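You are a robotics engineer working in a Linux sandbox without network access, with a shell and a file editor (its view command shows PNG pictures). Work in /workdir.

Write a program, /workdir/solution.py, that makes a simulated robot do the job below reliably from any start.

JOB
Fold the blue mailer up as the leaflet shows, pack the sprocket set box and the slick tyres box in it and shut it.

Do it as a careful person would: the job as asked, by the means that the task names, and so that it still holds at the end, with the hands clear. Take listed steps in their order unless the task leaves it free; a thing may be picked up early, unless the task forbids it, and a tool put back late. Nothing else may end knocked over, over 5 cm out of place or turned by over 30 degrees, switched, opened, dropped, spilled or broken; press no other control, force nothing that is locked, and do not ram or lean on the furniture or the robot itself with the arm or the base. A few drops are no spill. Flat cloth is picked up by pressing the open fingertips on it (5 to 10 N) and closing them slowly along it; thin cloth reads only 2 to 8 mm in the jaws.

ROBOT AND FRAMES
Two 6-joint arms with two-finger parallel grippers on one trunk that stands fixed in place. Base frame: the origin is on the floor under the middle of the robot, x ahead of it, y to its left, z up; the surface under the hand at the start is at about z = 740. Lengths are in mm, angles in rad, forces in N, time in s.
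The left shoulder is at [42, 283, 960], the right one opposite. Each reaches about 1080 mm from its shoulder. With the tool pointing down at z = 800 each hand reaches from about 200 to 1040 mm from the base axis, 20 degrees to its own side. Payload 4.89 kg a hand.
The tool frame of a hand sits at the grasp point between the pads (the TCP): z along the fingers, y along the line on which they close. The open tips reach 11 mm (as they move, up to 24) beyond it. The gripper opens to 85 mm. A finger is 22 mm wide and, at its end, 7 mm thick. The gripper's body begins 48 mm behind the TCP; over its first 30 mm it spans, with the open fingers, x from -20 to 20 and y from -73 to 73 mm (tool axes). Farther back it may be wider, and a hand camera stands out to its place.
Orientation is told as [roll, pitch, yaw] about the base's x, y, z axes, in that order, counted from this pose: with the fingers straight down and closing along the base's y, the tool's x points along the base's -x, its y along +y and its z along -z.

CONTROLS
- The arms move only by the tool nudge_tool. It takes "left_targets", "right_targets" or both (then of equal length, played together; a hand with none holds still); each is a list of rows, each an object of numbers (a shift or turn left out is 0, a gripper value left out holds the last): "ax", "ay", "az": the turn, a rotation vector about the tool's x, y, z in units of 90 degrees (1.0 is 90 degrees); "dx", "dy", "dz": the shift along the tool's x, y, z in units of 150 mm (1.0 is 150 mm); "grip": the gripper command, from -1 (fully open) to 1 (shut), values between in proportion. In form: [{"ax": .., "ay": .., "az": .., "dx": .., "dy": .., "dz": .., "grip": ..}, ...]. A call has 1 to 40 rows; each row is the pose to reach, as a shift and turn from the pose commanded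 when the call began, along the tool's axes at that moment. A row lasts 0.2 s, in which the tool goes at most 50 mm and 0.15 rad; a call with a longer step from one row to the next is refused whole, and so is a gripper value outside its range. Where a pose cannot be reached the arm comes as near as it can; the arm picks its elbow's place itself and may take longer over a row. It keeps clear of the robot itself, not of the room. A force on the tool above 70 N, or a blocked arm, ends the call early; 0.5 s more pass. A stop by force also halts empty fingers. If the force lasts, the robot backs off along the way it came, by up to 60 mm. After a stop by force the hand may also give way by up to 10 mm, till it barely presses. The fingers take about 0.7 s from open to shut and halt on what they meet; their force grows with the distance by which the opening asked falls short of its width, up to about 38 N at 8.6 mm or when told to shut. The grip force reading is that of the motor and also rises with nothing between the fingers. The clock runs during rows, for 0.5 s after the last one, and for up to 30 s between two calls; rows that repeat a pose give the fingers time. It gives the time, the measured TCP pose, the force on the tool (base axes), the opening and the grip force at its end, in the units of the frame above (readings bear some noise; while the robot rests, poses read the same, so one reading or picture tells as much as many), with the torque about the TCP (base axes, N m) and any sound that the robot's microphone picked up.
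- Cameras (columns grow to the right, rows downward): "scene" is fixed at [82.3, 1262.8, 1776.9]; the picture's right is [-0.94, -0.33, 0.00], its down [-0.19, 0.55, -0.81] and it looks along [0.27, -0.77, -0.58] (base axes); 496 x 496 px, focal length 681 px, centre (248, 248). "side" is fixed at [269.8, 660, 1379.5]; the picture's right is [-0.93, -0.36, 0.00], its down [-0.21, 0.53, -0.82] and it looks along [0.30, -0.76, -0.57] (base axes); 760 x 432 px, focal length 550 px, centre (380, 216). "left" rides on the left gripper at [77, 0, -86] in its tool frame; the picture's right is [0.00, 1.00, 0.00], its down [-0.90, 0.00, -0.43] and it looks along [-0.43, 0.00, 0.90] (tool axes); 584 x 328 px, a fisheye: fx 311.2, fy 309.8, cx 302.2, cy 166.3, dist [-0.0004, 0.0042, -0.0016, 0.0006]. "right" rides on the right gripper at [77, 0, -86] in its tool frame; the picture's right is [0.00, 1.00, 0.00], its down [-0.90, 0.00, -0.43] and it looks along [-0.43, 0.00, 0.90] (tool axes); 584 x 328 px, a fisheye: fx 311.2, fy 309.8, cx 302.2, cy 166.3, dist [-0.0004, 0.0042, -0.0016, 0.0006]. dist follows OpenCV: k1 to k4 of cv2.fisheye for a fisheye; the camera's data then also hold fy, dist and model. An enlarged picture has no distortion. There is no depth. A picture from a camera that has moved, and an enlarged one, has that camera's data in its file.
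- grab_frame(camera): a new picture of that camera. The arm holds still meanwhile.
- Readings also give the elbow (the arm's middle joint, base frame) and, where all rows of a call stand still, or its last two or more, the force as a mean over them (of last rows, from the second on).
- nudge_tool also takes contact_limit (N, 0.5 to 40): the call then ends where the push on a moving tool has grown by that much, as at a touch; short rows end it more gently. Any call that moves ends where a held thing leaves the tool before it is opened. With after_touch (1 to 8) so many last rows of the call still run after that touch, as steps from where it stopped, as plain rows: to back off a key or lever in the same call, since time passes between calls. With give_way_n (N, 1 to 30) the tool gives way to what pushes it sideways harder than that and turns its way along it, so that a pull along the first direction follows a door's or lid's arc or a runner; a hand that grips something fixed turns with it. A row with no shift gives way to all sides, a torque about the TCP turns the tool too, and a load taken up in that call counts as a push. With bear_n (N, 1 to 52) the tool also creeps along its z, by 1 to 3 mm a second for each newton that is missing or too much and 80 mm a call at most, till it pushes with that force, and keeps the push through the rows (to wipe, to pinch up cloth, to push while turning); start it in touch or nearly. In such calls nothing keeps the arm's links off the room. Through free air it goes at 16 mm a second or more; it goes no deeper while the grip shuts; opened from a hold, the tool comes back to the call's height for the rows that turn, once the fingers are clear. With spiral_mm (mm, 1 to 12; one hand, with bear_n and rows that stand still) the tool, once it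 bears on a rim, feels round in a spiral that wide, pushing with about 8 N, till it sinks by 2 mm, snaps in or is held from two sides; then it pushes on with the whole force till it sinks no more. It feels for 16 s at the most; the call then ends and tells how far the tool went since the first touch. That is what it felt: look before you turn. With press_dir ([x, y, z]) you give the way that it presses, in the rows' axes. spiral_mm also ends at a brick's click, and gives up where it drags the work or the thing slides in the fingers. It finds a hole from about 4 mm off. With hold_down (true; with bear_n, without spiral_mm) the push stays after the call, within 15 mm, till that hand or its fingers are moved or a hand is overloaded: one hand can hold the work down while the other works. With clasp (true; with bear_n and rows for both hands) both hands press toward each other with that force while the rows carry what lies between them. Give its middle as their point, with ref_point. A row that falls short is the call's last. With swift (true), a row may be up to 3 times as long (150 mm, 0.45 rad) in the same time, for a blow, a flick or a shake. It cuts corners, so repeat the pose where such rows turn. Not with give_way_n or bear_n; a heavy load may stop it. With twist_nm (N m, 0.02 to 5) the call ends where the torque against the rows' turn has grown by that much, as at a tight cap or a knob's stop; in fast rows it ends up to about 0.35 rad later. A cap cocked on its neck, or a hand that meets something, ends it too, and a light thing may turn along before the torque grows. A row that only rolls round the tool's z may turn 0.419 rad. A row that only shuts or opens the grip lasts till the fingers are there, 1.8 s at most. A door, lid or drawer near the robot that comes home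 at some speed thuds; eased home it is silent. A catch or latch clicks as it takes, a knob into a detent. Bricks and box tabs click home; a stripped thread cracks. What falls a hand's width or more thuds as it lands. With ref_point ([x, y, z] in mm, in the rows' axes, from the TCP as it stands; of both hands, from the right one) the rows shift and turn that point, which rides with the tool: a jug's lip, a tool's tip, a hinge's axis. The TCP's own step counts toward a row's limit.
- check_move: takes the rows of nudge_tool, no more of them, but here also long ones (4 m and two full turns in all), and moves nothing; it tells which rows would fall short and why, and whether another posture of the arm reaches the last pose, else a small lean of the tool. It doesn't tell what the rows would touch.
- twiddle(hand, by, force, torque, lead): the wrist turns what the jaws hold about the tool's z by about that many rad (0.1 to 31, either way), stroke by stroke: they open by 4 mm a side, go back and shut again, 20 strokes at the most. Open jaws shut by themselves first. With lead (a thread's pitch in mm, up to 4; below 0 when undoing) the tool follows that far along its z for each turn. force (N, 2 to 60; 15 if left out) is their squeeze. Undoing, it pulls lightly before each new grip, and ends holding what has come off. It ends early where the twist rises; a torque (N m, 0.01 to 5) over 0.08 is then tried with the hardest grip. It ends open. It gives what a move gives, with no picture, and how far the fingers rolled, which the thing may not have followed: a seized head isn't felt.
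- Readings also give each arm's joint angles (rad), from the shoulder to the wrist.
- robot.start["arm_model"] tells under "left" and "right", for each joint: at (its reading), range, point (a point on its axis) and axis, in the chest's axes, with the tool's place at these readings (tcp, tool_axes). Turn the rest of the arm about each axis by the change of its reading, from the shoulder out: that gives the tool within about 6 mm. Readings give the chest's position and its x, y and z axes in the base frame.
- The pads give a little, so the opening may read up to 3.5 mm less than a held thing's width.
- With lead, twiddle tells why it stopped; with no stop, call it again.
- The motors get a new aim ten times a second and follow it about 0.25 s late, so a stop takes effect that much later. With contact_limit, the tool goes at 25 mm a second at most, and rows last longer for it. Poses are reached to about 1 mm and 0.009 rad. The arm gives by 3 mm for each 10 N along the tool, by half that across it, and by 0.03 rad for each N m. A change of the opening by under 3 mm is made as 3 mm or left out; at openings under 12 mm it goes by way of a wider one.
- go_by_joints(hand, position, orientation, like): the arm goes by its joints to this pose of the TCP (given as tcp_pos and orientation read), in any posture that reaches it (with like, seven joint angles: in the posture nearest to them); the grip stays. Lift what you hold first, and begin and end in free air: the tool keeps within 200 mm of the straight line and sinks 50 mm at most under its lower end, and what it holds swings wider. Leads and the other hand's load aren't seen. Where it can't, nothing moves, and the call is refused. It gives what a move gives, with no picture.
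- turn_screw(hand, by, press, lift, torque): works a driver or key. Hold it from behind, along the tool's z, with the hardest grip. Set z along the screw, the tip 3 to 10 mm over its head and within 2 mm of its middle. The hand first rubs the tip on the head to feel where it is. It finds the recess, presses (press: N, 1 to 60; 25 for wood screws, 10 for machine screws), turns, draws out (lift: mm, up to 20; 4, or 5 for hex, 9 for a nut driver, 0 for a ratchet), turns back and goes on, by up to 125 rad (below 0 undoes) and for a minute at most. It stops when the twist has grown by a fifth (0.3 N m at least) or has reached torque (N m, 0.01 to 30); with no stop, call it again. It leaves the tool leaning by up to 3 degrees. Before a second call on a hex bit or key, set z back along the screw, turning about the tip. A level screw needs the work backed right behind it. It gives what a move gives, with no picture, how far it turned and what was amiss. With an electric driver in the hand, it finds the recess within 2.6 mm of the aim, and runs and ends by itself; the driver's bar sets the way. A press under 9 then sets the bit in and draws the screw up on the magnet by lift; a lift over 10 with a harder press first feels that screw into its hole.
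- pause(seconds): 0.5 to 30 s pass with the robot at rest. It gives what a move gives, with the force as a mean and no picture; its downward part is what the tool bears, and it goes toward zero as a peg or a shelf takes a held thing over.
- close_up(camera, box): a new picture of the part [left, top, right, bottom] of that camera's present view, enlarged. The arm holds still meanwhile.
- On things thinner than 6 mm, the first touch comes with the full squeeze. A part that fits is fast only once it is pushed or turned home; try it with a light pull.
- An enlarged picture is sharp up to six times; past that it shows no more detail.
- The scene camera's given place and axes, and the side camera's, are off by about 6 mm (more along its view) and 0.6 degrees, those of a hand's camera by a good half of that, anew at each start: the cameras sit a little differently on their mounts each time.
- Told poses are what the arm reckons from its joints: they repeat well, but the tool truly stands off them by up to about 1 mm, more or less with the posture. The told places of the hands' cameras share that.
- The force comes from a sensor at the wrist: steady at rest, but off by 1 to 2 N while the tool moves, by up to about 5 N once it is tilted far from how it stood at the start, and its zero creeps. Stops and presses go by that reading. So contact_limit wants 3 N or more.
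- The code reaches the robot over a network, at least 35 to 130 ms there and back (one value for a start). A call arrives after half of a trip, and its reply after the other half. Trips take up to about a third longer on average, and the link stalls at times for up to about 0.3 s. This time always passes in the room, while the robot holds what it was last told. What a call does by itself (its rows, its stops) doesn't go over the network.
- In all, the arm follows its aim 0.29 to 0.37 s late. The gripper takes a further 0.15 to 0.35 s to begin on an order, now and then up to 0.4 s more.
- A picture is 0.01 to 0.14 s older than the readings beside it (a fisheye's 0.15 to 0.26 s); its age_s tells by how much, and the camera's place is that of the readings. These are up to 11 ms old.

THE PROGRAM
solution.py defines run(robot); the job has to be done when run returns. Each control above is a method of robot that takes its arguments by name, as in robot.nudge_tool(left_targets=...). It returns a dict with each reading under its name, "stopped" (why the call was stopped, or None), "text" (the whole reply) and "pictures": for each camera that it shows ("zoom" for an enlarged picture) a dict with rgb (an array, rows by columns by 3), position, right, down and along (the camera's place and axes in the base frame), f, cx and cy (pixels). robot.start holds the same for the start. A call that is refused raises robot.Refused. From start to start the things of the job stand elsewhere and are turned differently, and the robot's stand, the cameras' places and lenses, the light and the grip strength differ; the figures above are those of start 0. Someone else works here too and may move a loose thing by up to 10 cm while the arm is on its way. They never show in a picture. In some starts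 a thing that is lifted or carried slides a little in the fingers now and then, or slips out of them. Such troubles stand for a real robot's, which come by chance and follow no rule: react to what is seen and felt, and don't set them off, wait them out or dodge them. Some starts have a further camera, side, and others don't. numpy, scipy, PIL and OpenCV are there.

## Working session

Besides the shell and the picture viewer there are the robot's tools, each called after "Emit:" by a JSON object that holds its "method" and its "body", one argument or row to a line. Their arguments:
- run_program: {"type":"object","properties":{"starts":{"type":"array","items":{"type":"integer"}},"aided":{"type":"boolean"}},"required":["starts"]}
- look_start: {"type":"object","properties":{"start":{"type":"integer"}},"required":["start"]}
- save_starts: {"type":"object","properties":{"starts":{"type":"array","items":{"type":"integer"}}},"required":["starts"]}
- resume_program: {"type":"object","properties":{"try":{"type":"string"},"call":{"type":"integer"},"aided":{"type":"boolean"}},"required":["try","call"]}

Start 0 reads:
time_s: 0.0
left_tcp_pos: [644.0, 207.1, 1078.9]
left_orientation: [0.0, 0.0, 0.0]
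left_ft_force: [0.0, 0.0, 0.0]
left_torque: [0.0, 0.0, 0.0]
left_finger_gap: 85.3
left_finger_force: 0.0
left_joint angles: [0.133, 0.281, 0.0, 1.41, 1.691, 1.571, 0.133]
left_elbow: [176.1, 396.9, 1367.9]
right_tcp_pos: [534.3, -293.0, 1072.6]
right_orientation: [0.0, 0.0, 0.0]
right_ft_force: [0.0, 0.0, 0.0]
right_torque: [0.0, 0.0, 0.0]
right_finger_gap: 85.3
right_finger_force: 0.2
right_joint angles: [-0.014, -0.031, 0.0, 1.782, 1.751, 1.571, -0.014]
right_elbow: [47.1, -413.1, 1385.0]
chest position: [-0.2, 0.1, 960.1]
chest axes: [[1.0, 0.0, 0.0], [0.0, 1.0, 0.0], [0.0, 0.0, 1.0]]
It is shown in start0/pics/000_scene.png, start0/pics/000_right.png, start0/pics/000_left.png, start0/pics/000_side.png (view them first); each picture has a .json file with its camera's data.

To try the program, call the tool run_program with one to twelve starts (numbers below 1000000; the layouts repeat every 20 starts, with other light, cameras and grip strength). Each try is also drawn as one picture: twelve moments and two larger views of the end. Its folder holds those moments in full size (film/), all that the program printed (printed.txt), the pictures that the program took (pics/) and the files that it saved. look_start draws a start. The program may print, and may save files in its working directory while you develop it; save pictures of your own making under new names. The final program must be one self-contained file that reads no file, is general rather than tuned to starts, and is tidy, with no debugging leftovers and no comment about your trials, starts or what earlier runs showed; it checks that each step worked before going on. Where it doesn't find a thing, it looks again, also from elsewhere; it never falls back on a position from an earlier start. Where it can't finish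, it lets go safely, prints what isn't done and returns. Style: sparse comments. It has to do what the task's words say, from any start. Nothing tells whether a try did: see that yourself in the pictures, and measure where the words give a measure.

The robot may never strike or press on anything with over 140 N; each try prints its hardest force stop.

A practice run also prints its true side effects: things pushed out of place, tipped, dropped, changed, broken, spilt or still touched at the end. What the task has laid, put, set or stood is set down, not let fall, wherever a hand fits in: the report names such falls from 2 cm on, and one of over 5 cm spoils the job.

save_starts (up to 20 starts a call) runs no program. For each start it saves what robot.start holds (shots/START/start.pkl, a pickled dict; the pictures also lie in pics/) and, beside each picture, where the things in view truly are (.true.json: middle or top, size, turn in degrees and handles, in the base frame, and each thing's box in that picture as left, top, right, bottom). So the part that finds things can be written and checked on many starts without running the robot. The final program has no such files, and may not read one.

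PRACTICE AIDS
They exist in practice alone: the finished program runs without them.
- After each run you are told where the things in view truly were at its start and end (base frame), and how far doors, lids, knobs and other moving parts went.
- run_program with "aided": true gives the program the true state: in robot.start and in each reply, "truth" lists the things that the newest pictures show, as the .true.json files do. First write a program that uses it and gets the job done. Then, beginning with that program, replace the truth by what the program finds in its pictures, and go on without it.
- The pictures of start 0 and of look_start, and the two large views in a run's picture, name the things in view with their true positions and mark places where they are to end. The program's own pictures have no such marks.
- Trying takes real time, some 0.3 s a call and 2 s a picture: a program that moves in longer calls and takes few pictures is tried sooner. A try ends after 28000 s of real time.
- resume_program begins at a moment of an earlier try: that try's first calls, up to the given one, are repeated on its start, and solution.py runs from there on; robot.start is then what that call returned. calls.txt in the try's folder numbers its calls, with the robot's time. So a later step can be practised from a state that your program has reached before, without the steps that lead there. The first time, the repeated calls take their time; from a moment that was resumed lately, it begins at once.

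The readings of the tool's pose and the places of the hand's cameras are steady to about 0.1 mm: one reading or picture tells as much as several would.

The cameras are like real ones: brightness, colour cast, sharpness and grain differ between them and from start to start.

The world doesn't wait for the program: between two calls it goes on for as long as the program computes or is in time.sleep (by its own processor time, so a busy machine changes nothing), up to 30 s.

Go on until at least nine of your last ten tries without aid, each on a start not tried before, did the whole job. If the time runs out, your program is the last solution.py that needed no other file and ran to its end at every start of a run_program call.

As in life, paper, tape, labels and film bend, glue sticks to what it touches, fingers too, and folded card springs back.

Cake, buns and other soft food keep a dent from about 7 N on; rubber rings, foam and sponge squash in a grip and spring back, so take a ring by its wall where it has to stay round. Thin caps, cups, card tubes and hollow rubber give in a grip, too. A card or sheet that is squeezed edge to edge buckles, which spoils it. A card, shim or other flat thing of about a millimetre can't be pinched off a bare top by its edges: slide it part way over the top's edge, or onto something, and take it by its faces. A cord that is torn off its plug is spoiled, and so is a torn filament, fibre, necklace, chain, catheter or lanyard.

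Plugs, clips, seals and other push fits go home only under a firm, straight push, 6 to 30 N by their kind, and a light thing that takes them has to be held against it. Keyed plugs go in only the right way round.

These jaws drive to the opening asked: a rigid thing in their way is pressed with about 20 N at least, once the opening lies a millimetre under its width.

```bash
cd /workdir; ls -laR . | head -50; cat start0/pics/*.json; nproc; free -g; python3 -c "import cv2, numpy, scipy; print(cv2.__version__, numpy.__version__, scipy.__version__)"
```

```text
.:
total 16
drwxr-xr-x  4 agent agent 4096 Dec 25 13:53 .
drwxr-xr-x 22 root  root  4096 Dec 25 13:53 ..
drwxr-xr-x  2 agent agent 4096 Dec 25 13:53 pics
drwxr-xr-x  3 agent agent 4096 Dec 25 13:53 start0

./pics:
total 8
drwxr-xr-x 2 agent agent 4096 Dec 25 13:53 .
drwxr-xr-x 4 agent agent 4096 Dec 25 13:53 ..

./start0:
total 12
drwxr-xr-x 3 agent agent 4096 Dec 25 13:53 .
drwxr-xr-x 4 agent agent 4096 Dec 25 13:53 ..
drwxr-xr-x 2 agent agent 4096 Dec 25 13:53 pics

./start0/pics:
total 1364
drwxr-xr-x 2 agent agent   4096 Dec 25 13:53 .
drwxr-xr-x 3 agent agent   4096 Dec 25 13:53 ..
-rw-r--r-- 1 agent agent    269 Jan  1  1970 000_left.json
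-rw-r--r-- 1 agent agent 257027 Jan  1  1970 000_left.png
-rw-r--r-- 1 agent agent    271 Jan  1  1970 000_right.json
-rw-r--r-- 1 agent agent 296037 Jan  1  1970 000_right.png
-rw-r--r-- 1 agent agent    197 Jan  1  1970 000_scene.json
-rw-r--r-- 1 agent agent 375088 Jan  1  1970 000_scene.png
-rw-r--r-- 1 agent agent    196 Jan  1  1970 000_side.json
-rw-r--r-- 1 agent agent 436946 Jan  1  1970 000_side.png
{"position": [567.3, 206.1, 1164.6], "right": [0.0001, 1.0, 0.001], "down": [0.9031, -0.0006, 0.4294], "along": [0.4294, 0.0008, -0.9031], "f": 311.2, "cx": 302.2, "cy": 166.3, "fy": 309.8, "dist": [-0.0004, 0.0042, -0.0016, 0.0006], "model": "fisheye", "age_s": 0.221}{"position": [458.2, -293.4, 1159.0], "right": [0.0001, 1.0, 0.0004], "down": [0.9031, -0.0002, 0.4295], "along": [0.4295, 0.0003, -0.9031], "f": 311.2, "cx": 302.2, "cy": 166.3, "fy": 309.8, "dist": [-0.0004, 0.0042, -0.0016, 0.0006], "model": "fisheye", "age_s": 0.174}{"position": [82.3, 1262.8, 1776.9], "right": [-0.9437, -0.3308, 0.0], "down": [-0.1928, 0.5499, -0.8127], "along": [0.2689, -0.7669, -0.5827], "f": 681.4, "cx": 248.0, "cy": 248.0, "age_s": 0.048}{"position": [269.8, 660.0, 1379.5], "right": [-0.9311, -0.3647, 0.0], "down": [-0.2083, 0.5318, -0.8208], "along": [0.2993, -0.7643, -0.5712], "f": 550.5, "cx": 380.0, "cy": 216.0, "age_s": 0.03}2
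               total        used        free      shared  buff/cache   available
Mem:               3           0           3           0           0           3
Swap:              0           0           0
4.12.0 2.3.5 1.16.1
```

View /workdir/start0/pics/000_scene.png

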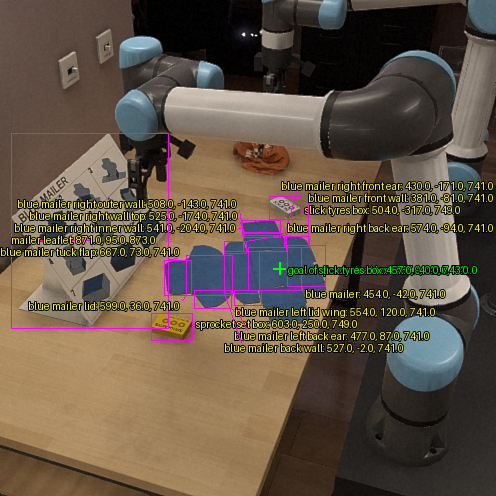

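View /workdir/start0/pics/000_side.png

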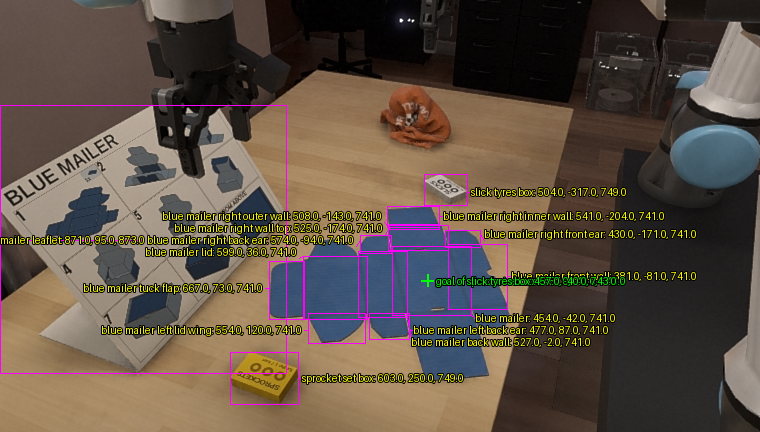

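View /workdir/start0/pics/000_left.png

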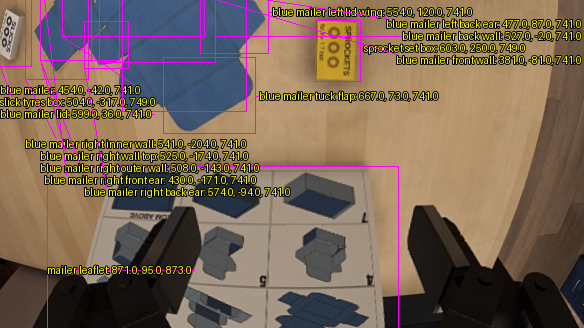

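View /workdir/start0/pics/000_right.png

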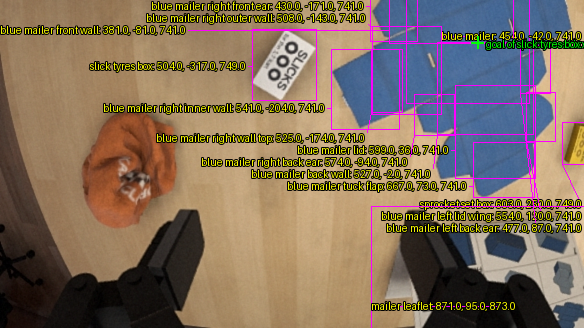

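Emit:
{"method": "save_starts", "body": {
  "starts": [0,1,2,3,4,5,6,7,8,9,10,11,12,13,14,15,16,17,18,19]
}}

```text
shots/0: start.pkl, pics/000_scene.true.json, pics/000_right.true.json, pics/000_left.true.json, pics/000_side.true.json
shots/1: start.pkl, pics/000_scene.true.json, pics/000_right.true.json, pics/000_left.true.json, pics/000_side.true.json
shots/2: start.pkl, pics/000_scene.true.json, pics/000_right.true.json, pics/000_left.true.json, pics/000_side.true.json
shots/3: start.pkl, pics/000_scene.true.json, pics/000_right.true.json, pics/000_left.true.json, pics/000_side.true.json
shots/4: start.pkl, pics/000_scene.true.json, pics/000_right.true.json, pics/000_left.true.json, pics/000_side.true.json
shots/5: start.pkl, pics/000_scene.true.json, pics/000_right.true.json, pics/000_left.true.json, pics/000_side.true.json
shots/6: start.pkl, pics/000_scene.true.json, pics/000_right.true.json, pics/000_left.true.json, pics/000_side.true.json
shots/7: start.pkl, pics/000_scene.true.json, pics/000_right.true.json, pics/000_left.true.json, pics/000_side.true.json
shots/8: start.pkl, pics/000_scene.true.json, pics/000_right.true.json, pics/000_left.true.json, pics/000_side.true.json
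shots/9: start.pkl, pics/000_scene.true.json, pics/000_right.true.json, pics/000_left.true.json, pics/000_side.true.json
shots/10: start.pkl, pics/000_scene.true.json, pics/000_right.true.json, pics/000_left.true.json, pics/000_side.true.json
shots/11: start.pkl, pics/000_scene.true.json, pics/000_right.true.json, pics/000_left.true.json, pics/000_side.true.json
shots/12: start.pkl, pics/000_scene.true.json, pics/000_right.true.json, pics/000_left.true.json, pics/000_side.true.json
shots/13: start.pkl, pics/000_scene.true.json, pics/000_right.true.json, pics/000_left.true.json, pics/000_side.true.json
shots/14: start.pkl, pics/000_scene.true.json, pics/000_right.true.json, pics/000_left.true.json, pics/000_side.true.json
shots/15: start.pkl, pics/000_scene.true.json, pics/000_right.true.json, pics/000_left.true.json, pics/000_side.true.json
shots/16: start.pkl, pics/000_scene.true.json, pics/000_right.true.json, pics/000_left.true.json, pics/000_side.true.json
shots/17: start.pkl, pics/000_scene.true.json, pics/000_right.true.json, pics/000_left.true.json, pics/000_side.true.json
shots/18: start.pkl, pics/000_scene.true.json, pics/000_right.true.json, pics/000_left.true.json, pics/000_side.true.json
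shots/19: start.pkl, pics/000_scene.true.json, pics/000_right.true.json, pics/000_left.true.json, pics/000_side.true.json
```

```bash
cd /workdir; ls shots/0 shots/0/pics; for c in scene right left side; do echo $c; cat shots/0/pics/000_$c.true.json; echo; done; python3 -c "
import pickle
d=pickle.load(open('shots/0/start.pkl','rb'))
for k,v in d.items():
    if k!='pictures': print(k, repr(v))
for k,v in d['pictures'].items(): print(k,{a:(b if a!='rgb' else b.shape) for a,b in v.items()})
"
```

```text
shots/0:
pics
start.pkl

shots/0/pics:
000_left.json
000_left.png
000_left.true.json
000_right.json
000_right.png
000_right.true.json
000_scene.json
000_scene.png
000_scene.true.json
000_side.json
000_side.png
000_side.true.json
scene
{"time_s": 0.0, "things": [{"name": "blue mailer", "centre": [454.0, -42.0, 741.0], "size": [166.0, 103.0, 3.0], "yaw": -62.0, "tilt": 0, "foot_top_z": [740.0, 743.0], "box": [248, 247, 301, 290]}, {"name": "sprocket set box", "centre": [603.0, 250.0, 749.0], "size": [78.0, 50.0, 18.0], "yaw": -1.0, "tilt": 0, "foot_top_z": [740.0, 758.0], "box": [151, 313, 192, 340]}, {"name": "blue mailer inside", "top": [457.0, -40.0, 743.0], "size": [122.0, 76.0], "yaw": -62.0}, {"name": "slick tyres box", "centre": [504.0, -317.0, 749.0], "size": [84.0, 46.0, 18.0], "yaw": -33.0, "tilt": 0, "foot_top_z": [740.0, 758.0], "box": [269, 196, 301, 219]}, {"name": "blue mailer right inner wall", "centre": [541.0, -204.0, 741.0], "handles": [[552.0, -224.0, 741.0]], "moves": "turns", "axis": [-0.88, -0.47, 0.0], "pivot": [526.0, -177.0, 741.0], "now": -0.0, "shut_open": [90.0, 0.0], "box": [242, 220, 280, 235]}, {"name": "blue mailer right wall top", "centre": [525.0, -174.0, 741.0], "moves": "turns", "axis": [-0.88, -0.47, 0.0], "pivot": [523.0, -171.0, 741.0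], "now": -0.0, "shut_open": [90.0, 0.0], "box": [244, 232, 280, 237]}, {"name": "mailer leaflet", "centre": [871.0, 95.0, 873.0], "size": [420.0, 193.0, 265.0], "yaw": -90.0, "tilt": 0, "foot_top_z": [740.0, 1005.0], "box": [11, 133, 168, 328]}, {"name": "blue mailer left lid wing", "centre": [554.0, 120.0, 741.0], "handles": [[551.0, 145.0, 741.0]], "moves": "turns", "axis": [0.88, 0.47, 0.0], "pivot": [563.0, 99.0, 741.0], "now": 0.0, "shut_open": [90.0, 0.0], "box": [194, 290, 231, 308]}, {"name": "blue mailer tuck flap", "centre": [667.0, 73.0, 741.0], "handles": [[685.0, 82.0, 741.0]], "moves": "turns", "axis": [0.47, -0.88, 0.0], "pivot": [642.0, 60.0, 741.0], "now": -0.0, "shut_open": [90.0, 0.0], "box": [164, 260, 191, 295]}, {"name": "blue mailer right outer wall", "centre": [508.0, -143.0, 741.0], "moves": "turns", "axis": [-0.88, -0.47, 0.0], "pivot": [493.0, -115.0, 741.0], "now": -0.0, "shut_open": [90.0, 0.0], "box": [243, 233, 286, 251]}, {"name": "blue mailer right front ear", "centre": [430.0, -171.0, 741.0], "handles": [[442.0, -184.0, 741.0]], "moves": "turns", "axis": [-0.88, -0.47, 0.0], "pivot": [418.0, -152.0, 741.0], "now": -0.0, "shut_open": [90.0, 0.0], "box": [284, 236, 309, 247]}, {"name": "blue mailer lid", "centre": [599.0, 36.0, 741.0], "moves": "turns", "axis": [0.47, -0.88, 0.0], "pivot": [555.0, 12.0, 741.0], "now": -0.0, "shut_open": [90.0, 0.0], "box": [186, 255, 232, 295]}, {"name": "blue mailer right back ear", "centre": [574.0, -94.0, 741.0], "handles": [[579.0, -110.0, 741.0]], "moves": "turns", "axis": [-0.88, -0.47, 0.0], "pivot": [565.0, -73.0, 741.0], "now": 0.0, "shut_open": [90.0, 0.0], "box": [224, 241, 246, 253]}, {"name": "blue mailer left back ear", "centre": [477.0, 87.0, 741.0], "handles": [[466.0, 100.0, 741.0]], "moves":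 "turns", "axis": [0.88, 0.47, 0.0], "pivot": [490.0, 68.0, 741.0], "now": 0.0, "shut_open": [90.0, 0.0], "box": [234, 290, 261, 305]}, {"name": "blue mailer back wall", "centre": [527.0, -2.0, 741.0], "moves": "turns", "axis": [0.47, -0.88, 0.0], "pivot": [499.0, -17.0, 741.0], "now": -0.0, "shut_open": [90.0, 0.0], "box": [224, 251, 259, 293]}, {"name": "blue mailer front wall", "centre": [381.0, -81.0, 741.0], "moves": "turns", "axis": [-0.47, 0.88, 0.0], "pivot": [408.0, -66.0, 741.0], "now": 0.0, "shut_open": [90.0, 0.0], "box": [287, 245, 325, 286]}]}
right
{"time_s": 0.0, "things": [{"name": "blue mailer", "centre": [454.0, -42.0, 741.0], "size": [166.0, 103.0, 3.0], "yaw": -62.0, "tilt": 0, "foot_top_z": [740.0, 743.0], "box": [406, -27, 529, 103]}, {"name": "sprocket set box", "centre": [603.0, 250.0, 749.0], "size": [78.0, 50.0, 18.0], "yaw": -1.0, "tilt": 0, "foot_top_z": [740.0, 758.0], "box": [562, 122, 595, 164]}, {"name": "blue mailer inside", "top": [457.0, -40.0, 743.0], "size": [122.0, 76.0], "yaw": -62.0}, {"name": "slick tyres box", "centre": [504.0, -317.0, 749.0], "size": [84.0, 46.0, 18.0], "yaw": -33.0, "tilt": 0, "foot_top_z": [740.0, 758.0], "box": [252, 29, 316, 100]}, {"name": "blue mailer right inner wall", "centre": [541.0, -204.0, 741.0], "handles": [[552.0, -224.0, 741.0]], "moves": "turns", "axis": [-0.88, -0.47, 0.0], "pivot": [526.0, -177.0, 741.0], "now": -0.0, "shut_open": [90.0, 0.0], "box": [331, 49, 399, 129]}, {"name": "blue mailer right wall top", "centre": [525.0, -174.0, 741.0], "moves": "turns", "axis": [-0.88, -0.47, 0.0], "pivot": [523.0, -171.0, 741.0], "now": -0.0, "shut_open": [90.0, 0.0], "box": [371, 49, 402, 112]}, {"name": "mailer leaflet", "centre": [871.0, 95.0, 873.0], "size": [420.0, 193.0, 265.0], "yaw": -90.0, "tilt":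 0, "foot_top_z": [740.0, 1005.0], "box": [371, 206, 626, 411]}, {"name": "blue mailer left lid wing", "centre": [554.0, 120.0, 741.0], "handles": [[551.0, 145.0, 741.0]], "moves": "turns", "axis": [0.88, 0.47, 0.0], "pivot": [563.0, 99.0, 741.0], "now": 0.0, "shut_open": [90.0, 0.0], "box": [526, 92, 555, 141]}, {"name": "blue mailer tuck flap", "centre": [667.0, 73.0, 741.0], "handles": [[685.0, 82.0, 741.0]], "moves": "turns", "axis": [0.47, -0.88, 0.0], "pivot": [642.0, 60.0, 741.0], "now": -0.0, "shut_open": [90.0, 0.0], "box": [473, 142, 534, 197]}, {"name": "blue mailer right outer wall", "centre": [508.0, -143.0, 741.0], "moves": "turns", "axis": [-0.88, -0.47, 0.0], "pivot": [493.0, -115.0, 741.0], "now": -0.0, "shut_open": [90.0, 0.0], "box": [372, 26, 441, 114]}, {"name": "blue mailer right front ear", "centre": [430.0, -171.0, 741.0], "handles": [[442.0, -184.0, 741.0]], "moves": "turns", "axis": [-0.88, -0.47, 0.0], "pivot": [418.0, -152.0, 741.0], "now": -0.0, "shut_open": [90.0, 0.0], "box": [370, -14, 417, 41]}, {"name": "blue mailer lid", "centre": [599.0, 36.0, 741.0], "moves": "turns", "axis": [0.47, -0.88, 0.0], "pivot": [555.0, 12.0, 741.0], "now": -0.0, "shut_open": [90.0, 0.0], "box": [455, 85, 535, 178]}, {"name": "blue mailer right back ear", "centre": [574.0, -94.0, 741.0], "handles": [[579.0, -110.0, 741.0]], "moves": "turns", "axis": [-0.88, -0.47, 0.0], "pivot": [565.0, -73.0, 741.0], "now": 0.0, "shut_open": [90.0, 0.0], "box": [414, 94, 454, 135]}, {"name": "blue mailer left back ear", "centre": [477.0, 87.0, 741.0], "handles": [[466.0, 100.0, 741.0]], "moves": "turns", "axis": [0.88, 0.47, 0.0], "pivot": [490.0, 68.0, 741.0], "now": 0.0, "shut_open": [90.0, 0.0], "box": [520, 45, 550, 93]}, {"name": "blue mailer back wall", "centre": [527.0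, -2.0, 741.0], "moves": "turns", "axis": [0.47, -0.88, 0.0], "pivot": [499.0, -17.0, 741.0], "now": -0.0, "shut_open": [90.0, 0.0], "box": [437, 42, 533, 134]}, {"name": "blue mailer front wall", "centre": [381.0, -81.0, 741.0], "moves": "turns", "axis": [-0.47, 0.88, 0.0], "pivot": [408.0, -66.0, 741.0], "now": 0.0, "shut_open": [90.0, 0.0], "box": [389, -65, 513, 43]}]}
left
{"time_s": 0.0, "things": [{"name": "blue mailer", "centre": [454.0, -42.0, 741.0], "size": [166.0, 103.0, 3.0], "yaw": -62.0, "tilt": 0, "foot_top_z": [740.0, 743.0], "box": [62, -104, 204, 36]}, {"name": "sprocket set box", "centre": [603.0, 250.0, 749.0], "size": [78.0, 50.0, 18.0], "yaw": -1.0, "tilt": 0, "foot_top_z": [740.0, 758.0], "box": [315, 20, 360, 81]}, {"name": "blue mailer inside", "top": [457.0, -40.0, 743.0], "size": [122.0, 76.0], "yaw": -62.0}, {"name": "slick tyres box", "centre": [504.0, -317.0, 749.0], "size": [84.0, 46.0, 18.0], "yaw": -33.0, "tilt": 0, "foot_top_z": [740.0, 758.0], "box": [-8, -2, 31, 66]}, {"name": "blue mailer right inner wall", "centre": [541.0, -204.0, 741.0], "handles": [[552.0, -224.0, 741.0]], "moves": "turns", "axis": [-0.88, -0.47, 0.0], "pivot": [526.0, -177.0, 741.0], "now": -0.0, "shut_open": [90.0, 0.0], "box": [25, -5, 88, 79]}, {"name": "blue mailer right wall top", "centre": [525.0, -174.0, 741.0], "moves": "turns", "axis": [-0.88, -0.47, 0.0], "pivot": [523.0, -171.0, 741.0], "now": -0.0, "shut_open": [90.0, 0.0], "box": [40, -8, 91, 60]}, {"name": "mailer leaflet", "centre": [871.0, 95.0, 873.0], "size": [420.0, 193.0, 265.0], "yaw": -90.0, "tilt": 0, "foot_top_z": [740.0, 1005.0], "box": [47, 166, 398, 378]}, {"name": "blue mailer left lid wing", "centre": [554.0, 120.0, 741.0], "handles": [[551.0, 145.0, 741.0]], "moves": "turns", "axis":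 [0.88, 0.47, 0.0], "pivot": [563.0, 99.0, 741.0], "now": 0.0, "shut_open": [90.0, 0.0], "box": [200, -11, 268, 53]}, {"name": "blue mailer tuck flap", "centre": [667.0, 73.0, 741.0], "handles": [[685.0, 82.0, 741.0]], "moves": "turns", "axis": [0.47, -0.88, 0.0], "pivot": [642.0, 60.0, 741.0], "now": -0.0, "shut_open": [90.0, 0.0], "box": [163, 57, 255, 133]}, {"name": "blue mailer right outer wall", "centre": [508.0, -143.0, 741.0], "moves": "turns", "axis": [-0.88, -0.47, 0.0], "pivot": [493.0, -115.0, 741.0], "now": -0.0, "shut_open": [90.0, 0.0], "box": [40, -36, 119, 60]}, {"name": "blue mailer right front ear", "centre": [430.0, -171.0, 741.0], "handles": [[442.0, -184.0, 741.0]], "moves": "turns", "axis": [-0.88, -0.47, 0.0], "pivot": [418.0, -152.0, 741.0], "now": -0.0, "shut_open": [90.0, 0.0], "box": [44, -60, 89, -2]}, {"name": "blue mailer lid", "centre": [599.0, 36.0, 741.0], "moves": "turns", "axis": [0.47, -0.88, 0.0], "pivot": [555.0, 12.0, 741.0], "now": -0.0, "shut_open": [90.0, 0.0], "box": [122, -8, 246, 111]}, {"name": "blue mailer right back ear", "centre": [574.0, -94.0, 741.0], "handles": [[579.0, -110.0, 741.0]], "moves": "turns", "axis": [-0.88, -0.47, 0.0], "pivot": [565.0, -73.0, 741.0], "now": 0.0, "shut_open": [90.0, 0.0], "box": [84, 21, 128, 68]}, {"name": "blue mailer left back ear", "centre": [477.0, 87.0, 741.0], "handles": [[466.0, 100.0, 741.0]], "moves": "turns", "axis": [0.88, 0.47, 0.0], "pivot": [490.0, 68.0, 741.0], "now": 0.0, "shut_open": [90.0, 0.0], "box": [182, -61, 237, -5]}, {"name": "blue mailer back wall", "centre": [527.0, -2.0, 741.0], "moves": "turns", "axis": [0.47, -0.88, 0.0], "pivot": [499.0, -17.0, 741.0], "now": -0.0, "shut_open": [90.0, 0.0], "box": [99, -47, 215, 62]}, {"name": "blue mailer front wall", "centre":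 [381.0, -81.0, 741.0], "moves": "turns", "axis": [-0.47, 0.88, 0.0], "pivot": [408.0, -66.0, 741.0], "now": 0.0, "shut_open": [90.0, 0.0], "box": [52, -127, 169, -15]}]}
side
{"time_s": 0.0, "things": [{"name": "blue mailer", "centre": [454.0, -42.0, 741.0], "size": [166.0, 103.0, 3.0], "yaw": -62.0, "tilt": 0, "foot_top_z": [740.0, 743.0], "box": [392, 246, 471, 315]}, {"name": "sprocket set box", "centre": [603.0, 250.0, 749.0], "size": [78.0, 50.0, 18.0], "yaw": -1.0, "tilt": 0, "foot_top_z": [740.0, 758.0], "box": [230, 352, 298, 404]}, {"name": "blue mailer inside", "top": [457.0, -40.0, 743.0], "size": [122.0, 76.0], "yaw": -62.0}, {"name": "slick tyres box", "centre": [504.0, -317.0, 749.0], "size": [84.0, 46.0, 18.0], "yaw": -33.0, "tilt": 0, "foot_top_z": [740.0, 758.0], "box": [424, 174, 467, 205]}, {"name": "blue mailer right inner wall", "centre": [541.0, -204.0, 741.0], "handles": [[552.0, -224.0, 741.0]], "moves": "turns", "axis": [-0.88, -0.47, 0.0], "pivot": [526.0, -177.0, 741.0], "now": -0.0, "shut_open": [90.0, 0.0], "box": [387, 206, 439, 227]}, {"name": "blue mailer right wall top", "centre": [525.0, -174.0, 741.0], "moves": "turns", "axis": [-0.88, -0.47, 0.0], "pivot": [523.0, -171.0, 741.0], "now": -0.0, "shut_open": [90.0, 0.0], "box": [389, 224, 439, 229]}, {"name": "mailer leaflet", "centre": [871.0, 95.0, 873.0], "size": [420.0, 193.0, 265.0], "yaw": -90.0, "tilt": 0, "foot_top_z": [740.0, 1005.0], "box": [0, 105, 286, 373]}, {"name": "blue mailer left lid wing", "centre": [554.0, 120.0, 741.0], "handles": [[551.0, 145.0, 741.0]], "moves": "turns", "axis": [0.88, 0.47, 0.0], "pivot": [563.0, 99.0, 741.0], "now": 0.0, "shut_open": [90.0, 0.0], "box": [308, 313, 365, 343]}, {"name": "blue mailer tuck flap", "centre": [667.0, 73.0, 741.0], "handles":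 [[685.0, 82.0, 741.0]], "moves": "turns", "axis": [0.47, -0.88, 0.0], "pivot": [642.0, 60.0, 741.0], "now": -0.0, "shut_open": [90.0, 0.0], "box": [269, 261, 304, 319]}, {"name": "blue mailer right outer wall", "centre": [508.0, -143.0, 741.0], "moves": "turns", "axis": [-0.88, -0.47, 0.0], "pivot": [493.0, -115.0, 741.0], "now": -0.0, "shut_open": [90.0, 0.0], "box": [388, 225, 448, 250]}, {"name": "blue mailer right front ear", "centre": [430.0, -171.0, 741.0], "handles": [[442.0, -184.0, 741.0]], "moves": "turns", "axis": [-0.88, -0.47, 0.0], "pivot": [418.0, -152.0, 741.0], "now": -0.0, "shut_open": [90.0, 0.0], "box": [445, 230, 480, 247]}, {"name": "blue mailer lid", "centre": [599.0, 36.0, 741.0], "moves": "turns", "axis": [0.47, -0.88, 0.0], "pivot": [555.0, 12.0, 741.0], "now": -0.0, "shut_open": [90.0, 0.0], "box": [303, 256, 367, 319]}, {"name": "blue mailer right back ear", "centre": [574.0, -94.0, 741.0], "handles": [[579.0, -110.0, 741.0]], "moves": "turns", "axis": [-0.88, -0.47, 0.0], "pivot": [565.0, -73.0, 741.0], "now": 0.0, "shut_open": [90.0, 0.0], "box": [360, 235, 391, 253]}, {"name": "blue mailer left back ear", "centre": [477.0, 87.0, 741.0], "handles": [[466.0, 100.0, 741.0]], "moves": "turns", "axis": [0.88, 0.47, 0.0], "pivot": [490.0, 68.0, 741.0], "now": 0.0, "shut_open": [90.0, 0.0], "box": [369, 313, 409, 339]}, {"name": "blue mailer back wall", "centre": [527.0, -2.0, 741.0], "moves": "turns", "axis": [0.47, -0.88, 0.0], "pivot": [499.0, -17.0, 741.0], "now": -0.0, "shut_open": [90.0, 0.0], "box": [358, 251, 407, 317]}, {"name": "blue mailer front wall", "centre": [381.0, -81.0, 741.0], "moves": "turns", "axis": [-0.47, 0.88, 0.0], "pivot": [408.0, -66.0, 741.0], "now": 0.0, "shut_open": [90.0, 0.0], "box": [448, 244, 507, 309]}]}
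stopped None
text 'time_s: 0.0\nleft_tcp_pos: [644.0, 207.1, 1078.9]\nleft_orientation: [0.0, 0.0, 0.0]\nleft_ft_force: [0.0, 0.0, 0.0]\nleft_torque: [0.0, 0.0, 0.0]\nleft_finger_gap: 85.3\nleft_finger_force: 0.0\nleft_joint angles: [0.133, 0.281, 0.0, 1.41, 1.691, 1.571, 0.133]\nleft_elbow: [176.1, 396.9, 1367.9]\nright_tcp_pos: [534.3, -293.0, 1072.6]\nright_orientation: [0.0, 0.0, 0.0]\nright_ft_force: [0.0, 0.0, 0.0]\nright_torque: [0.0, 0.0, 0.0]\nright_finger_gap: 85.3\nright_finger_force: 0.2\nright_joint angles: [-0.014, -0.031, 0.0, 1.782, 1.751, 1.571, -0.014]\nright_elbow: [47.1, -413.1, 1385.0]\nchest position: [-0.2, 0.1, 960.1]\nchest axes: [[1.0, 0.0, 0.0], [0.0, 1.0, 0.0], [0.0, 0.0, 1.0]]'
time_s 0.0
left_tcp_pos [644.0, 207.1, 1078.9]
left_orientation [0.0, 0.0, 0.0]
left_ft_force [0.0, 0.0, 0.0]
left_torque [0.0, 0.0, 0.0]
left_finger_gap 85.3
left_finger_force 0.0
left_joint angles [0.133, 0.281, 0.0, 1.41, 1.691, 1.571, 0.133]
left_elbow [176.1, 396.9, 1367.9]
right_tcp_pos [534.3, -293.0, 1072.6]
right_orientation [0.0, 0.0, 0.0]
right_ft_force [0.0, 0.0, 0.0]
right_torque [0.0, 0.0, 0.0]
right_finger_gap 85.3
right_finger_force 0.2
right_joint angles [-0.014, -0.031, 0.0, 1.782, 1.751, 1.571, -0.014]
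right_elbow [47.1, -413.1, 1385.0]
chest position [-0.2, 0.1, 960.1]
chest axes [[1.0, 0.0, 0.0], [0.0, 1.0, 0.0], [0.0, 0.0, 1.0]]
arm_model {'left': {'at': [0.1323, 0.28152, 0.0, 1.41058, 1.69157, 1.57115, 0.13247], 'range': [[-2.96706, 2.96706], [-1.65806, 1.95477], [0.0, 0.0], [0.03491, 2.86234], [-1.15192, 4.76475], [-2.96706, 2.96706], [-3.05433, 3.05433]], 'point': [[60.0, 420.0, 0.0], [41.8, 283.2, 0.0], [41.8, 283.2, 0.0], [176.1, 397.5, 408.3], [561.8, 346.2, 360.9], [545.1, 220.3, 360.9], [644.2, 207.1, 260.8]], 'axis': [[0.0, 0.0, -1.0], [0.1319, 0.9913, 0.0], [0.0, 0.0, 0.0], [0.1319, 0.9913, 0.0], [-0.1319, -0.9913, 0.0], [0.9913, -0.1319, -0.0004], [0.0003, -0.0004, 1.0]], 'slides': [False, False, False, False, False, False, False], 'tcp': [644.1, 207.2, 118.8], 'tool_axes': [[-1.0, -0.0002, 0.0003], [-0.0002, 1.0, 0.0004], [-0.0003, 0.0004, -1.0]]}, 'right': {'at': [-0.01484, -0.03142, 0.0, 1.78216, 1.75057, 1.57115, -0.01484], 'range': [[-2.96706, 2.96706], [-1.65806, 1.95477], [0.0, 0.0], [0.03491, 2.86234], [-1.15192, 4.76475], [-2.96706, 2.96706], [-3.05433, 3.05433]], 'point': [[60.0, -420.0, 0.0], [62.0, -282.0, 0.0], [62.0, -282.0, 0.0], [46.7, -412.8, 424.8], [432.4, -418.5, 354.7], [434.2, -291.5, 354.7], [534.2, -293.0, 254.6]], 'axis': [[0.0, 0.0, 1.0], [0.0148, 0.9999, 0.0], [0.0, 0.0, 0.0], [0.0148, 0.9999, 0.0], [-0.0148, -0.9999, 0.0], [-0.9999, 0.0148, 0.0002], [-0.0002, -0.0003, -1.0]], 'slides': [False, False, False, False, False, False, False], 'tcp': [534.2, -293.1, 112.6], 'tool_axes': [[-1.0, 0.0, 0.0002], [0.0, 1.0, -0.0003], [-0.0002, -0.0003, -1.0]]}}
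scene {'position': array([  82.3, 1262.8, 1776.9]), 'right': array([-0.9437, -0.3308,  0.    ]), 'down': array([-0.1928,  0.5499, -0.8127]), 'along': array([ 0.2689, -0.7669, -0.5827]), 'f': 681.4, 'cx': 248.0, 'cy': 248.0, 'age_s': 0.048, 'rgb': (496, 496, 3)}
right {'position': array([ 458.2, -293.4, 1159. ]), 'right': array([1.e-04, 1.e+00, 4.e-04]), 'down': array([ 9.031e-01, -2.000e-04,  4.295e-01]), 'along': array([ 4.295e-01,  3.000e-04, -9.031e-01]), 'f': 311.2, 'cx': 302.2, 'cy': 166.3, 'fy': 309.8, 'dist': array([-0.0004,  0.0042, -0.0016,  0.0006]), 'model': 'fisheye', 'age_s': 0.174, 'rgb': (328, 584, 3)}
left {'position': array([ 567.3,  206.1, 1164.6]), 'right': array([1.e-04, 1.e+00, 1.e-03]), 'down': array([ 9.031e-01, -6.000e-04,  4.294e-01]), 'along': array([ 4.294e-01,  8.000e-04, -9.031e-01]), 'f': 311.2, 'cx': 302.2, 'cy': 166.3, 'fy': 309.8, 'dist': array([-0.0004,  0.0042, -0.0016,  0.0006]), 'model': 'fisheye', 'age_s': 0.221, 'rgb': (328, 584, 3)}
side {'position': array([ 269.8,  660. , 1379.5]), 'right': array([-0.9311, -0.3647,  0.    ]), 'down': array([-0.2083,  0.5318, -0.8208]), 'along': array([ 0.2993, -0.7643, -0.5712]), 'f': 550.5, 'cx': 380.0, 'cy': 216.0, 'age_s': 0.03, 'rgb': (432, 760, 3)}
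```

```bash
cd /workdir; mkdir -p tmp; cat > tmp/sum.py <<'E'
import json,pickle,numpy as np,glob
for s in range(20):
    T={}
    for f in glob.glob(f'shots/{s}/pics/*.true.json'):
        for t in json.load(open(f))['things']: T[t['name']]=t
    d=pickle.load(open(f'shots/{s}/start.pkl','rb'))
    m=T['blue mailer']
    print(s,list(d['pictures']),'L',d['left_tcp_pos'],'R',d['right_tcp_pos'],d['chest position'],d['pictures']['scene']['position'])
    for k,t in T.items():
        if 'size' in t: print('     ',k,t.get('centre',t.get('top')),t['size'],t['yaw'])
    c=np.array(m['centre']); a=np.radians(m['yaw']); 
    if 'blue mailer lid' in T:
        v=np.array(T['blue mailer lid']['centre'])-c
        print('      liddir',np.degrees(np.arctan2(v[1],v[0])).round(), np.hypot(*v[:2]).round(1))
E
python3 tmp/sum.py
```

```text
0 ['scene', 'right', 'left', 'side'] L [644.0, 207.1, 1078.9] R [534.3, -293.0, 1072.6] [-0.2, 0.1, 960.1] [  82.3 1262.8 1776.9]
      blue mailer [454.0, -42.0, 741.0] [166.0, 103.0, 3.0] -62.0
      sprocket set box [603.0, 250.0, 749.0] [78.0, 50.0, 18.0] -1.0
      blue mailer inside [457.0, -40.0, 743.0] [122.0, 76.0] -62.0
      slick tyres box [504.0, -317.0, 749.0] [84.0, 46.0, 18.0] -33.0
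      mailer leaflet [871.0, 95.0, 873.0] [420.0, 193.0, 265.0] -90.0
      liddir 28.0 164.6
1 ['scene', 'right', 'left', 'side'] L [681.4, 263.8, 1054.3] R [619.8, -276.2, 973.2] [0.1, 0.0, 959.9] [ 213.1 -660.7 1941.6]
      blue mailer [550.0, -61.0, 741.0] [166.0, 103.0, 3.0] -54.0
      sprocket set box [548.0, 304.0, 749.0] [78.0, 50.0, 18.0] 30.0
      blue mailer inside [553.0, -59.0, 743.0] [122.0, 76.0] -54.0
      slick tyres box [570.0, -358.0, 749.0] [84.0, 46.0, 18.0] -126.0
      liddir 36.0 164.6
2 ['scene', 'right', 'left', 'side'] L [606.9, 251.3, 1080.4] R [558.8, -322.6, 1073.5] [0.0, -0.1, 959.9] [1112.3  307.1 1518.7]
      blue mailer [433.0, -8.0, 741.0] [166.0, 103.0, 3.0] -147.0
      sprocket set box [470.0, 252.0, 749.0] [78.0, 50.0, 18.0] 11.0
      blue mailer inside [435.0, -11.0, 743.0] [122.0, 76.0] -147.0
      slick tyres box [507.0, -419.0, 749.0] [84.0, 46.0, 18.0] 58.0
      mailer leaflet [864.0, 0.0, 873.0] [420.0, 193.0, 265.0] -108.0
      liddir -58.0 164.5
3 ['scene', 'right', 'left', 'side'] L [524.9, 333.7, 1000.0] R [538.0, -156.9, 1004.8] [0.1, -0.0, 960.0] [   61.3 -1221.8  1870.5]
      blue mailer [460.0, 57.0, 741.0] [166.0, 103.0, 3.0] -100.0
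      sprocket set box [528.0, 359.0, 749.0] [78.0, 50.0, 18.0] 138.0
      blue mailer inside [464.0, 56.0, 743.0] [122.0, 76.0] -100.0
      slick tyres box [587.0, -302.0, 749.0] [84.0, 46.0, 18.0] -169.0
      liddir -10.0 164.4
4 ['scene', 'right', 'left', 'side'] L [574.2, 283.2, 1010.8] R [577.7, -171.2, 1051.2] [-0.1, -0.0, 960.0] [1015.4  447.8 1520.7]
      blue mailer [547.0, -3.0, 741.0] [166.0, 103.0, 3.0] -89.0
      sprocket set box [643.0, 288.0, 749.0] [78.0, 50.0, 18.0] 131.0
      blue mailer inside [551.0, -3.0, 743.0] [122.0, 76.0] -89.0
      slick tyres box [682.0, -243.0, 749.0] [84.0, 46.0, 18.0] -27.0
5 ['scene', 'right', 'left', 'side'] L [708.0, 350.5, 1036.2] R [549.9, -108.3, 1052.3] [0.0, -0.0, 960.1] [ 241.2 -659.2 1401.9]
      blue mailer [534.0, 90.0, 741.0] [166.0, 103.0, 3.0] -112.0
      sprocket set box [636.0, 382.0, 749.0] [78.0, 50.0, 18.0] -43.0
      blue mailer inside [538.0, 89.0, 743.0] [122.0, 76.0] -112.0
      slick tyres box [626.0, -325.0, 749.0] [84.0, 46.0, 18.0] 13.0
      liddir -22.0 164.2
6 ['scene', 'right', 'left', 'side'] L [625.3, 256.4, 1027.4] R [509.2, -306.0, 999.2] [0.0, 0.0, 960.0] [ 956.9 -506.8 1611.4]
      blue mailer [582.0, -36.0, 741.0] [166.0, 103.0, 3.0] -106.0
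      sprocket set box [617.0, 267.0, 749.0] [78.0, 50.0, 18.0] 63.0
      blue mailer inside [585.0, -37.0, 743.0] [122.0, 76.0] -106.0
      slick tyres box [609.0, -387.0, 749.0] [84.0, 46.0, 18.0] 21.0
7 ['scene', 'right', 'left', 'side'] L [714.0, 355.6, 1015.4] R [539.5, -152.4, 999.6] [-0.0, -0.1, 960.0] [ 232.7  700.  1397.7]
      blue mailer [479.0, 65.0, 741.0] [166.0, 103.0, 3.0] -67.0
      sprocket set box [546.0, 364.0, 749.0] [78.0, 50.0, 18.0] -58.0
      blue mailer inside [483.0, 67.0, 743.0] [122.0, 76.0] -67.0
      slick tyres box [547.0, -229.0, 749.0] [84.0, 46.0, 18.0] 112.0
      mailer leaflet [878.0, 187.0, 873.0] [420.0, 193.0, 265.0] -87.0
      liddir 23.0 164.5
8 ['scene', 'right', 'left', 'side'] L [629.6, 233.6, 1018.0] R [565.6, -349.1, 1051.1] [0.1, -0.1, 960.1] [ 140.8 -966.7 1551.2]
      blue mailer [533.0, -76.0, 741.0] [166.0, 103.0, 3.0] -116.0
      sprocket set box [668.0, 300.0, 749.0] [78.0, 50.0, 18.0] 177.0
      blue mailer inside [537.0, -78.0, 743.0] [122.0, 76.0] -116.0
      slick tyres box [655.0, -363.0, 749.0] [84.0, 46.0, 18.0] -95.0
      liddir -26.0 164.1
9 ['scene', 'right', 'left', 'side'] L [650.8, 270.8, 1067.3] R [697.4, -315.8, 1001.5] [0.1, -0.1, 960.0] [ 178.8  717.  1350.9]
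      blue mailer [417.0, 36.0, 741.0] [166.0, 103.0, 3.0] -96.0
      sprocket set box [529.0, 348.0, 749.0] [78.0, 50.0, 18.0] 32.0
      blue mailer inside [421.0, 36.0, 743.0] [122.0, 76.0] -96.0
      slick tyres box [518.0, -338.0, 749.0] [84.0, 46.0, 18.0] -150.0
      mailer leaflet [837.0, -64.0, 873.0] [420.0, 193.0, 265.0] -92.0
      liddir -6.0 163.8
10 ['scene', 'right', 'left', 'side'] L [536.9, 161.6, 1008.4] R [534.7, -302.8, 1001.0] [-0.0, 0.2, 960.0] [ 668.9  666.6 1427. ]
      blue mailer [585.0, -39.0, 741.0] [166.0, 103.0, 3.0] -73.0
      sprocket set box [637.0, 232.0, 749.0] [78.0, 50.0, 18.0] -15.0
      blue mailer inside [589.0, -37.0, 743.0] [122.0, 76.0] -73.0
      slick tyres box [689.0, -467.0, 749.0] [84.0, 46.0, 18.0] 73.0
11 ['scene', 'right', 'left', 'side'] L [593.0, 350.1, 990.2] R [599.3, -245.3, 1007.1] [-0.0, 0.0, 960.1] [ 294.9  510.8 1592.5]
      blue mailer [461.0, 38.0, 741.0] [166.0, 103.0, 3.0] 175.0
      sprocket set box [449.0, 312.0, 749.0] [78.0, 50.0, 18.0] -26.0
      blue mailer inside [461.0, 34.0, 743.0] [122.0, 76.0] 175.0
      slick tyres box [523.0, -304.0, 749.0] [84.0, 46.0, 18.0] 178.0
      mailer leaflet [840.0, -20.0, 873.0] [420.0, 193.0, 265.0] -90.0
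      liddir -96.0 164.8
12 ['scene', 'right', 'left', 'side'] L [526.5, 192.1, 993.5] R [549.5, -233.3, 1028.7] [0.1, 0.0, 960.0] [ 689.3  646.8 1469.7]
      blue mailer [386.0, 12.0, 741.0] [166.0, 103.0, 3.0] -40.0
      sprocket set box [469.0, 325.0, 749.0] [78.0, 50.0, 18.0] -51.0
      blue mailer inside [389.0, 15.0, 743.0] [122.0, 76.0] -40.0
      slick tyres box [455.0, -304.0, 749.0] [84.0, 46.0, 18.0] 134.0
      liddir 50.0 164.7
13 ['scene', 'right', 'left', 'side'] L [672.7, 285.6, 1061.7] R [585.9, -342.5, 1031.6] [-0.1, -0.0, 959.8] [ 168.1  655.4 1353.5]
      blue mailer [451.0, -15.0, 741.0] [166.0, 103.0, 3.0] -83.0
      sprocket set box [577.0, 275.0, 749.0] [78.0, 50.0, 18.0] 129.0
      blue mailer inside [455.0, -14.0, 743.0] [122.0, 76.0] -83.0
      slick tyres box [509.0, -392.0, 749.0] [84.0, 46.0, 18.0] 1.0
      liddir 7.0 164.3
14 ['scene', 'right', 'left', 'side'] L [612.1, 279.5, 1080.5] R [563.7, -258.2, 1034.9] [0.0, -0.1, 960.0] [ 246.6  652.6 1438.5]
      blue mailer [660.0, -9.0, 741.0] [166.0, 103.0, 3.0] -126.0
      sprocket set box [658.0, 381.0, 749.0] [78.0, 50.0, 18.0] 101.0
      blue mailer inside [663.0, -11.0, 743.0] [122.0, 76.0] -126.0
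      slick tyres box [697.0, -295.0, 749.0] [84.0, 46.0, 18.0] 74.0
      liddir -36.0 164.6
15 ['scene', 'right', 'left', 'side'] L [670.9, 285.2, 1080.7] R [644.9, -222.7, 1081.7] [0.1, 0.1, 960.1] [ 521.6  741.7 1408.7]
      blue mailer [438.0, 1.0, 741.0] [166.0, 103.0, 3.0] 146.0
      sprocket set box [528.0, 299.0, 749.0] [78.0, 50.0, 18.0] 174.0
      blue mailer inside [436.0, -3.0, 743.0] [122.0, 76.0] 146.0
      slick tyres box [517.0, -342.0, 749.0] [84.0, 46.0, 18.0] 87.0
      mailer leaflet [858.0, 59.0, 873.0] [420.0, 193.0, 265.0] -109.0
16 ['scene', 'right', 'left', 'side'] L [551.3, 100.3, 1078.2] R [468.1, -431.4, 972.6] [-0.1, -0.1, 960.0] [ 911.1 -815.6 1823. ]
      blue mailer [510.0, -154.0, 741.0] [166.0, 103.0, 3.0] -76.0
      sprocket set box [642.0, 159.0, 749.0] [78.0, 50.0, 18.0] -155.0
      blue mailer inside [514.0, -153.0, 743.0] [122.0, 76.0] -76.0
      slick tyres box [620.0, -434.0, 749.0] [84.0, 46.0, 18.0] 158.0
17 ['scene', 'right', 'left', 'side'] L [573.6, 188.8, 1062.2] R [637.4, -253.0, 1008.4] [0.1, 0.0, 960.0] [ 294.8  616.8 1402.5]
      blue mailer [445.0, -4.0, 741.0] [166.0, 103.0, 3.0] 29.0
      sprocket set box [534.0, 258.0, 749.0] [78.0, 50.0, 18.0] 166.0
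      blue mailer inside [443.0, -1.0, 743.0] [122.0, 76.0] 29.0
      slick tyres box [531.0, -262.0, 749.0] [84.0, 46.0, 18.0] 33.0
      mailer leaflet [835.0, 94.0, 873.0] [420.0, 193.0, 265.0] -78.0
      liddir 119.0 164.2
18 ['scene', 'right', 'left', 'side'] L [660.0, 236.8, 988.0] R [488.2, -355.4, 1076.5] [-0.1, 0.1, 960.0] [   30.  -1299.6  1748.9]
      blue mailer [580.0, -79.0, 741.0] [166.0, 103.0, 3.0] -115.0
      sprocket set box [688.0, 229.0, 749.0] [78.0, 50.0, 18.0] -171.0
      blue mailer inside [584.0, -81.0, 743.0] [122.0, 76.0] -115.0
      slick tyres box [638.0, -399.0, 749.0] [84.0, 46.0, 18.0] -169.0
19 ['scene', 'right', 'left', 'side'] L [614.1, 336.0, 1009.9] R [672.9, -341.2, 1071.6] [0.2, -0.1, 960.2] [ 245.2  406.6 1592.8]
      blue mailer [593.0, -15.0, 741.0] [166.0, 103.0, 3.0] -77.0
      sprocket set box [591.0, 337.0, 749.0] [78.0, 50.0, 18.0] 44.0
      blue mailer inside [597.0, -14.0, 743.0] [122.0, 76.0] -77.0
      slick tyres box [663.0, -271.0, 749.0] [84.0, 46.0, 18.0] 165.0
```

```bash
cd /workdir; python3 -c "
import pickle,numpy as np,cv2
ims=[]
for s in range(20):
    d=pickle.load(open(f'shots/{s}/start.pkl','rb'))
    im=d['pictures']['scene']['rgb'].copy(); cv2.putText(im,str(s),(5,30),0,1,(255,255,0),2); ims.append(cv2.resize(im,(400,400),interpolation=cv2.INTER_AREA))
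g=np.vstack([np.hstack(ims[i*5:i*5+5]) for i in range(4)])
cv2.imwrite('tmp/all_scene.png',g[...,::-1])
"
```

```text
(no output)
```

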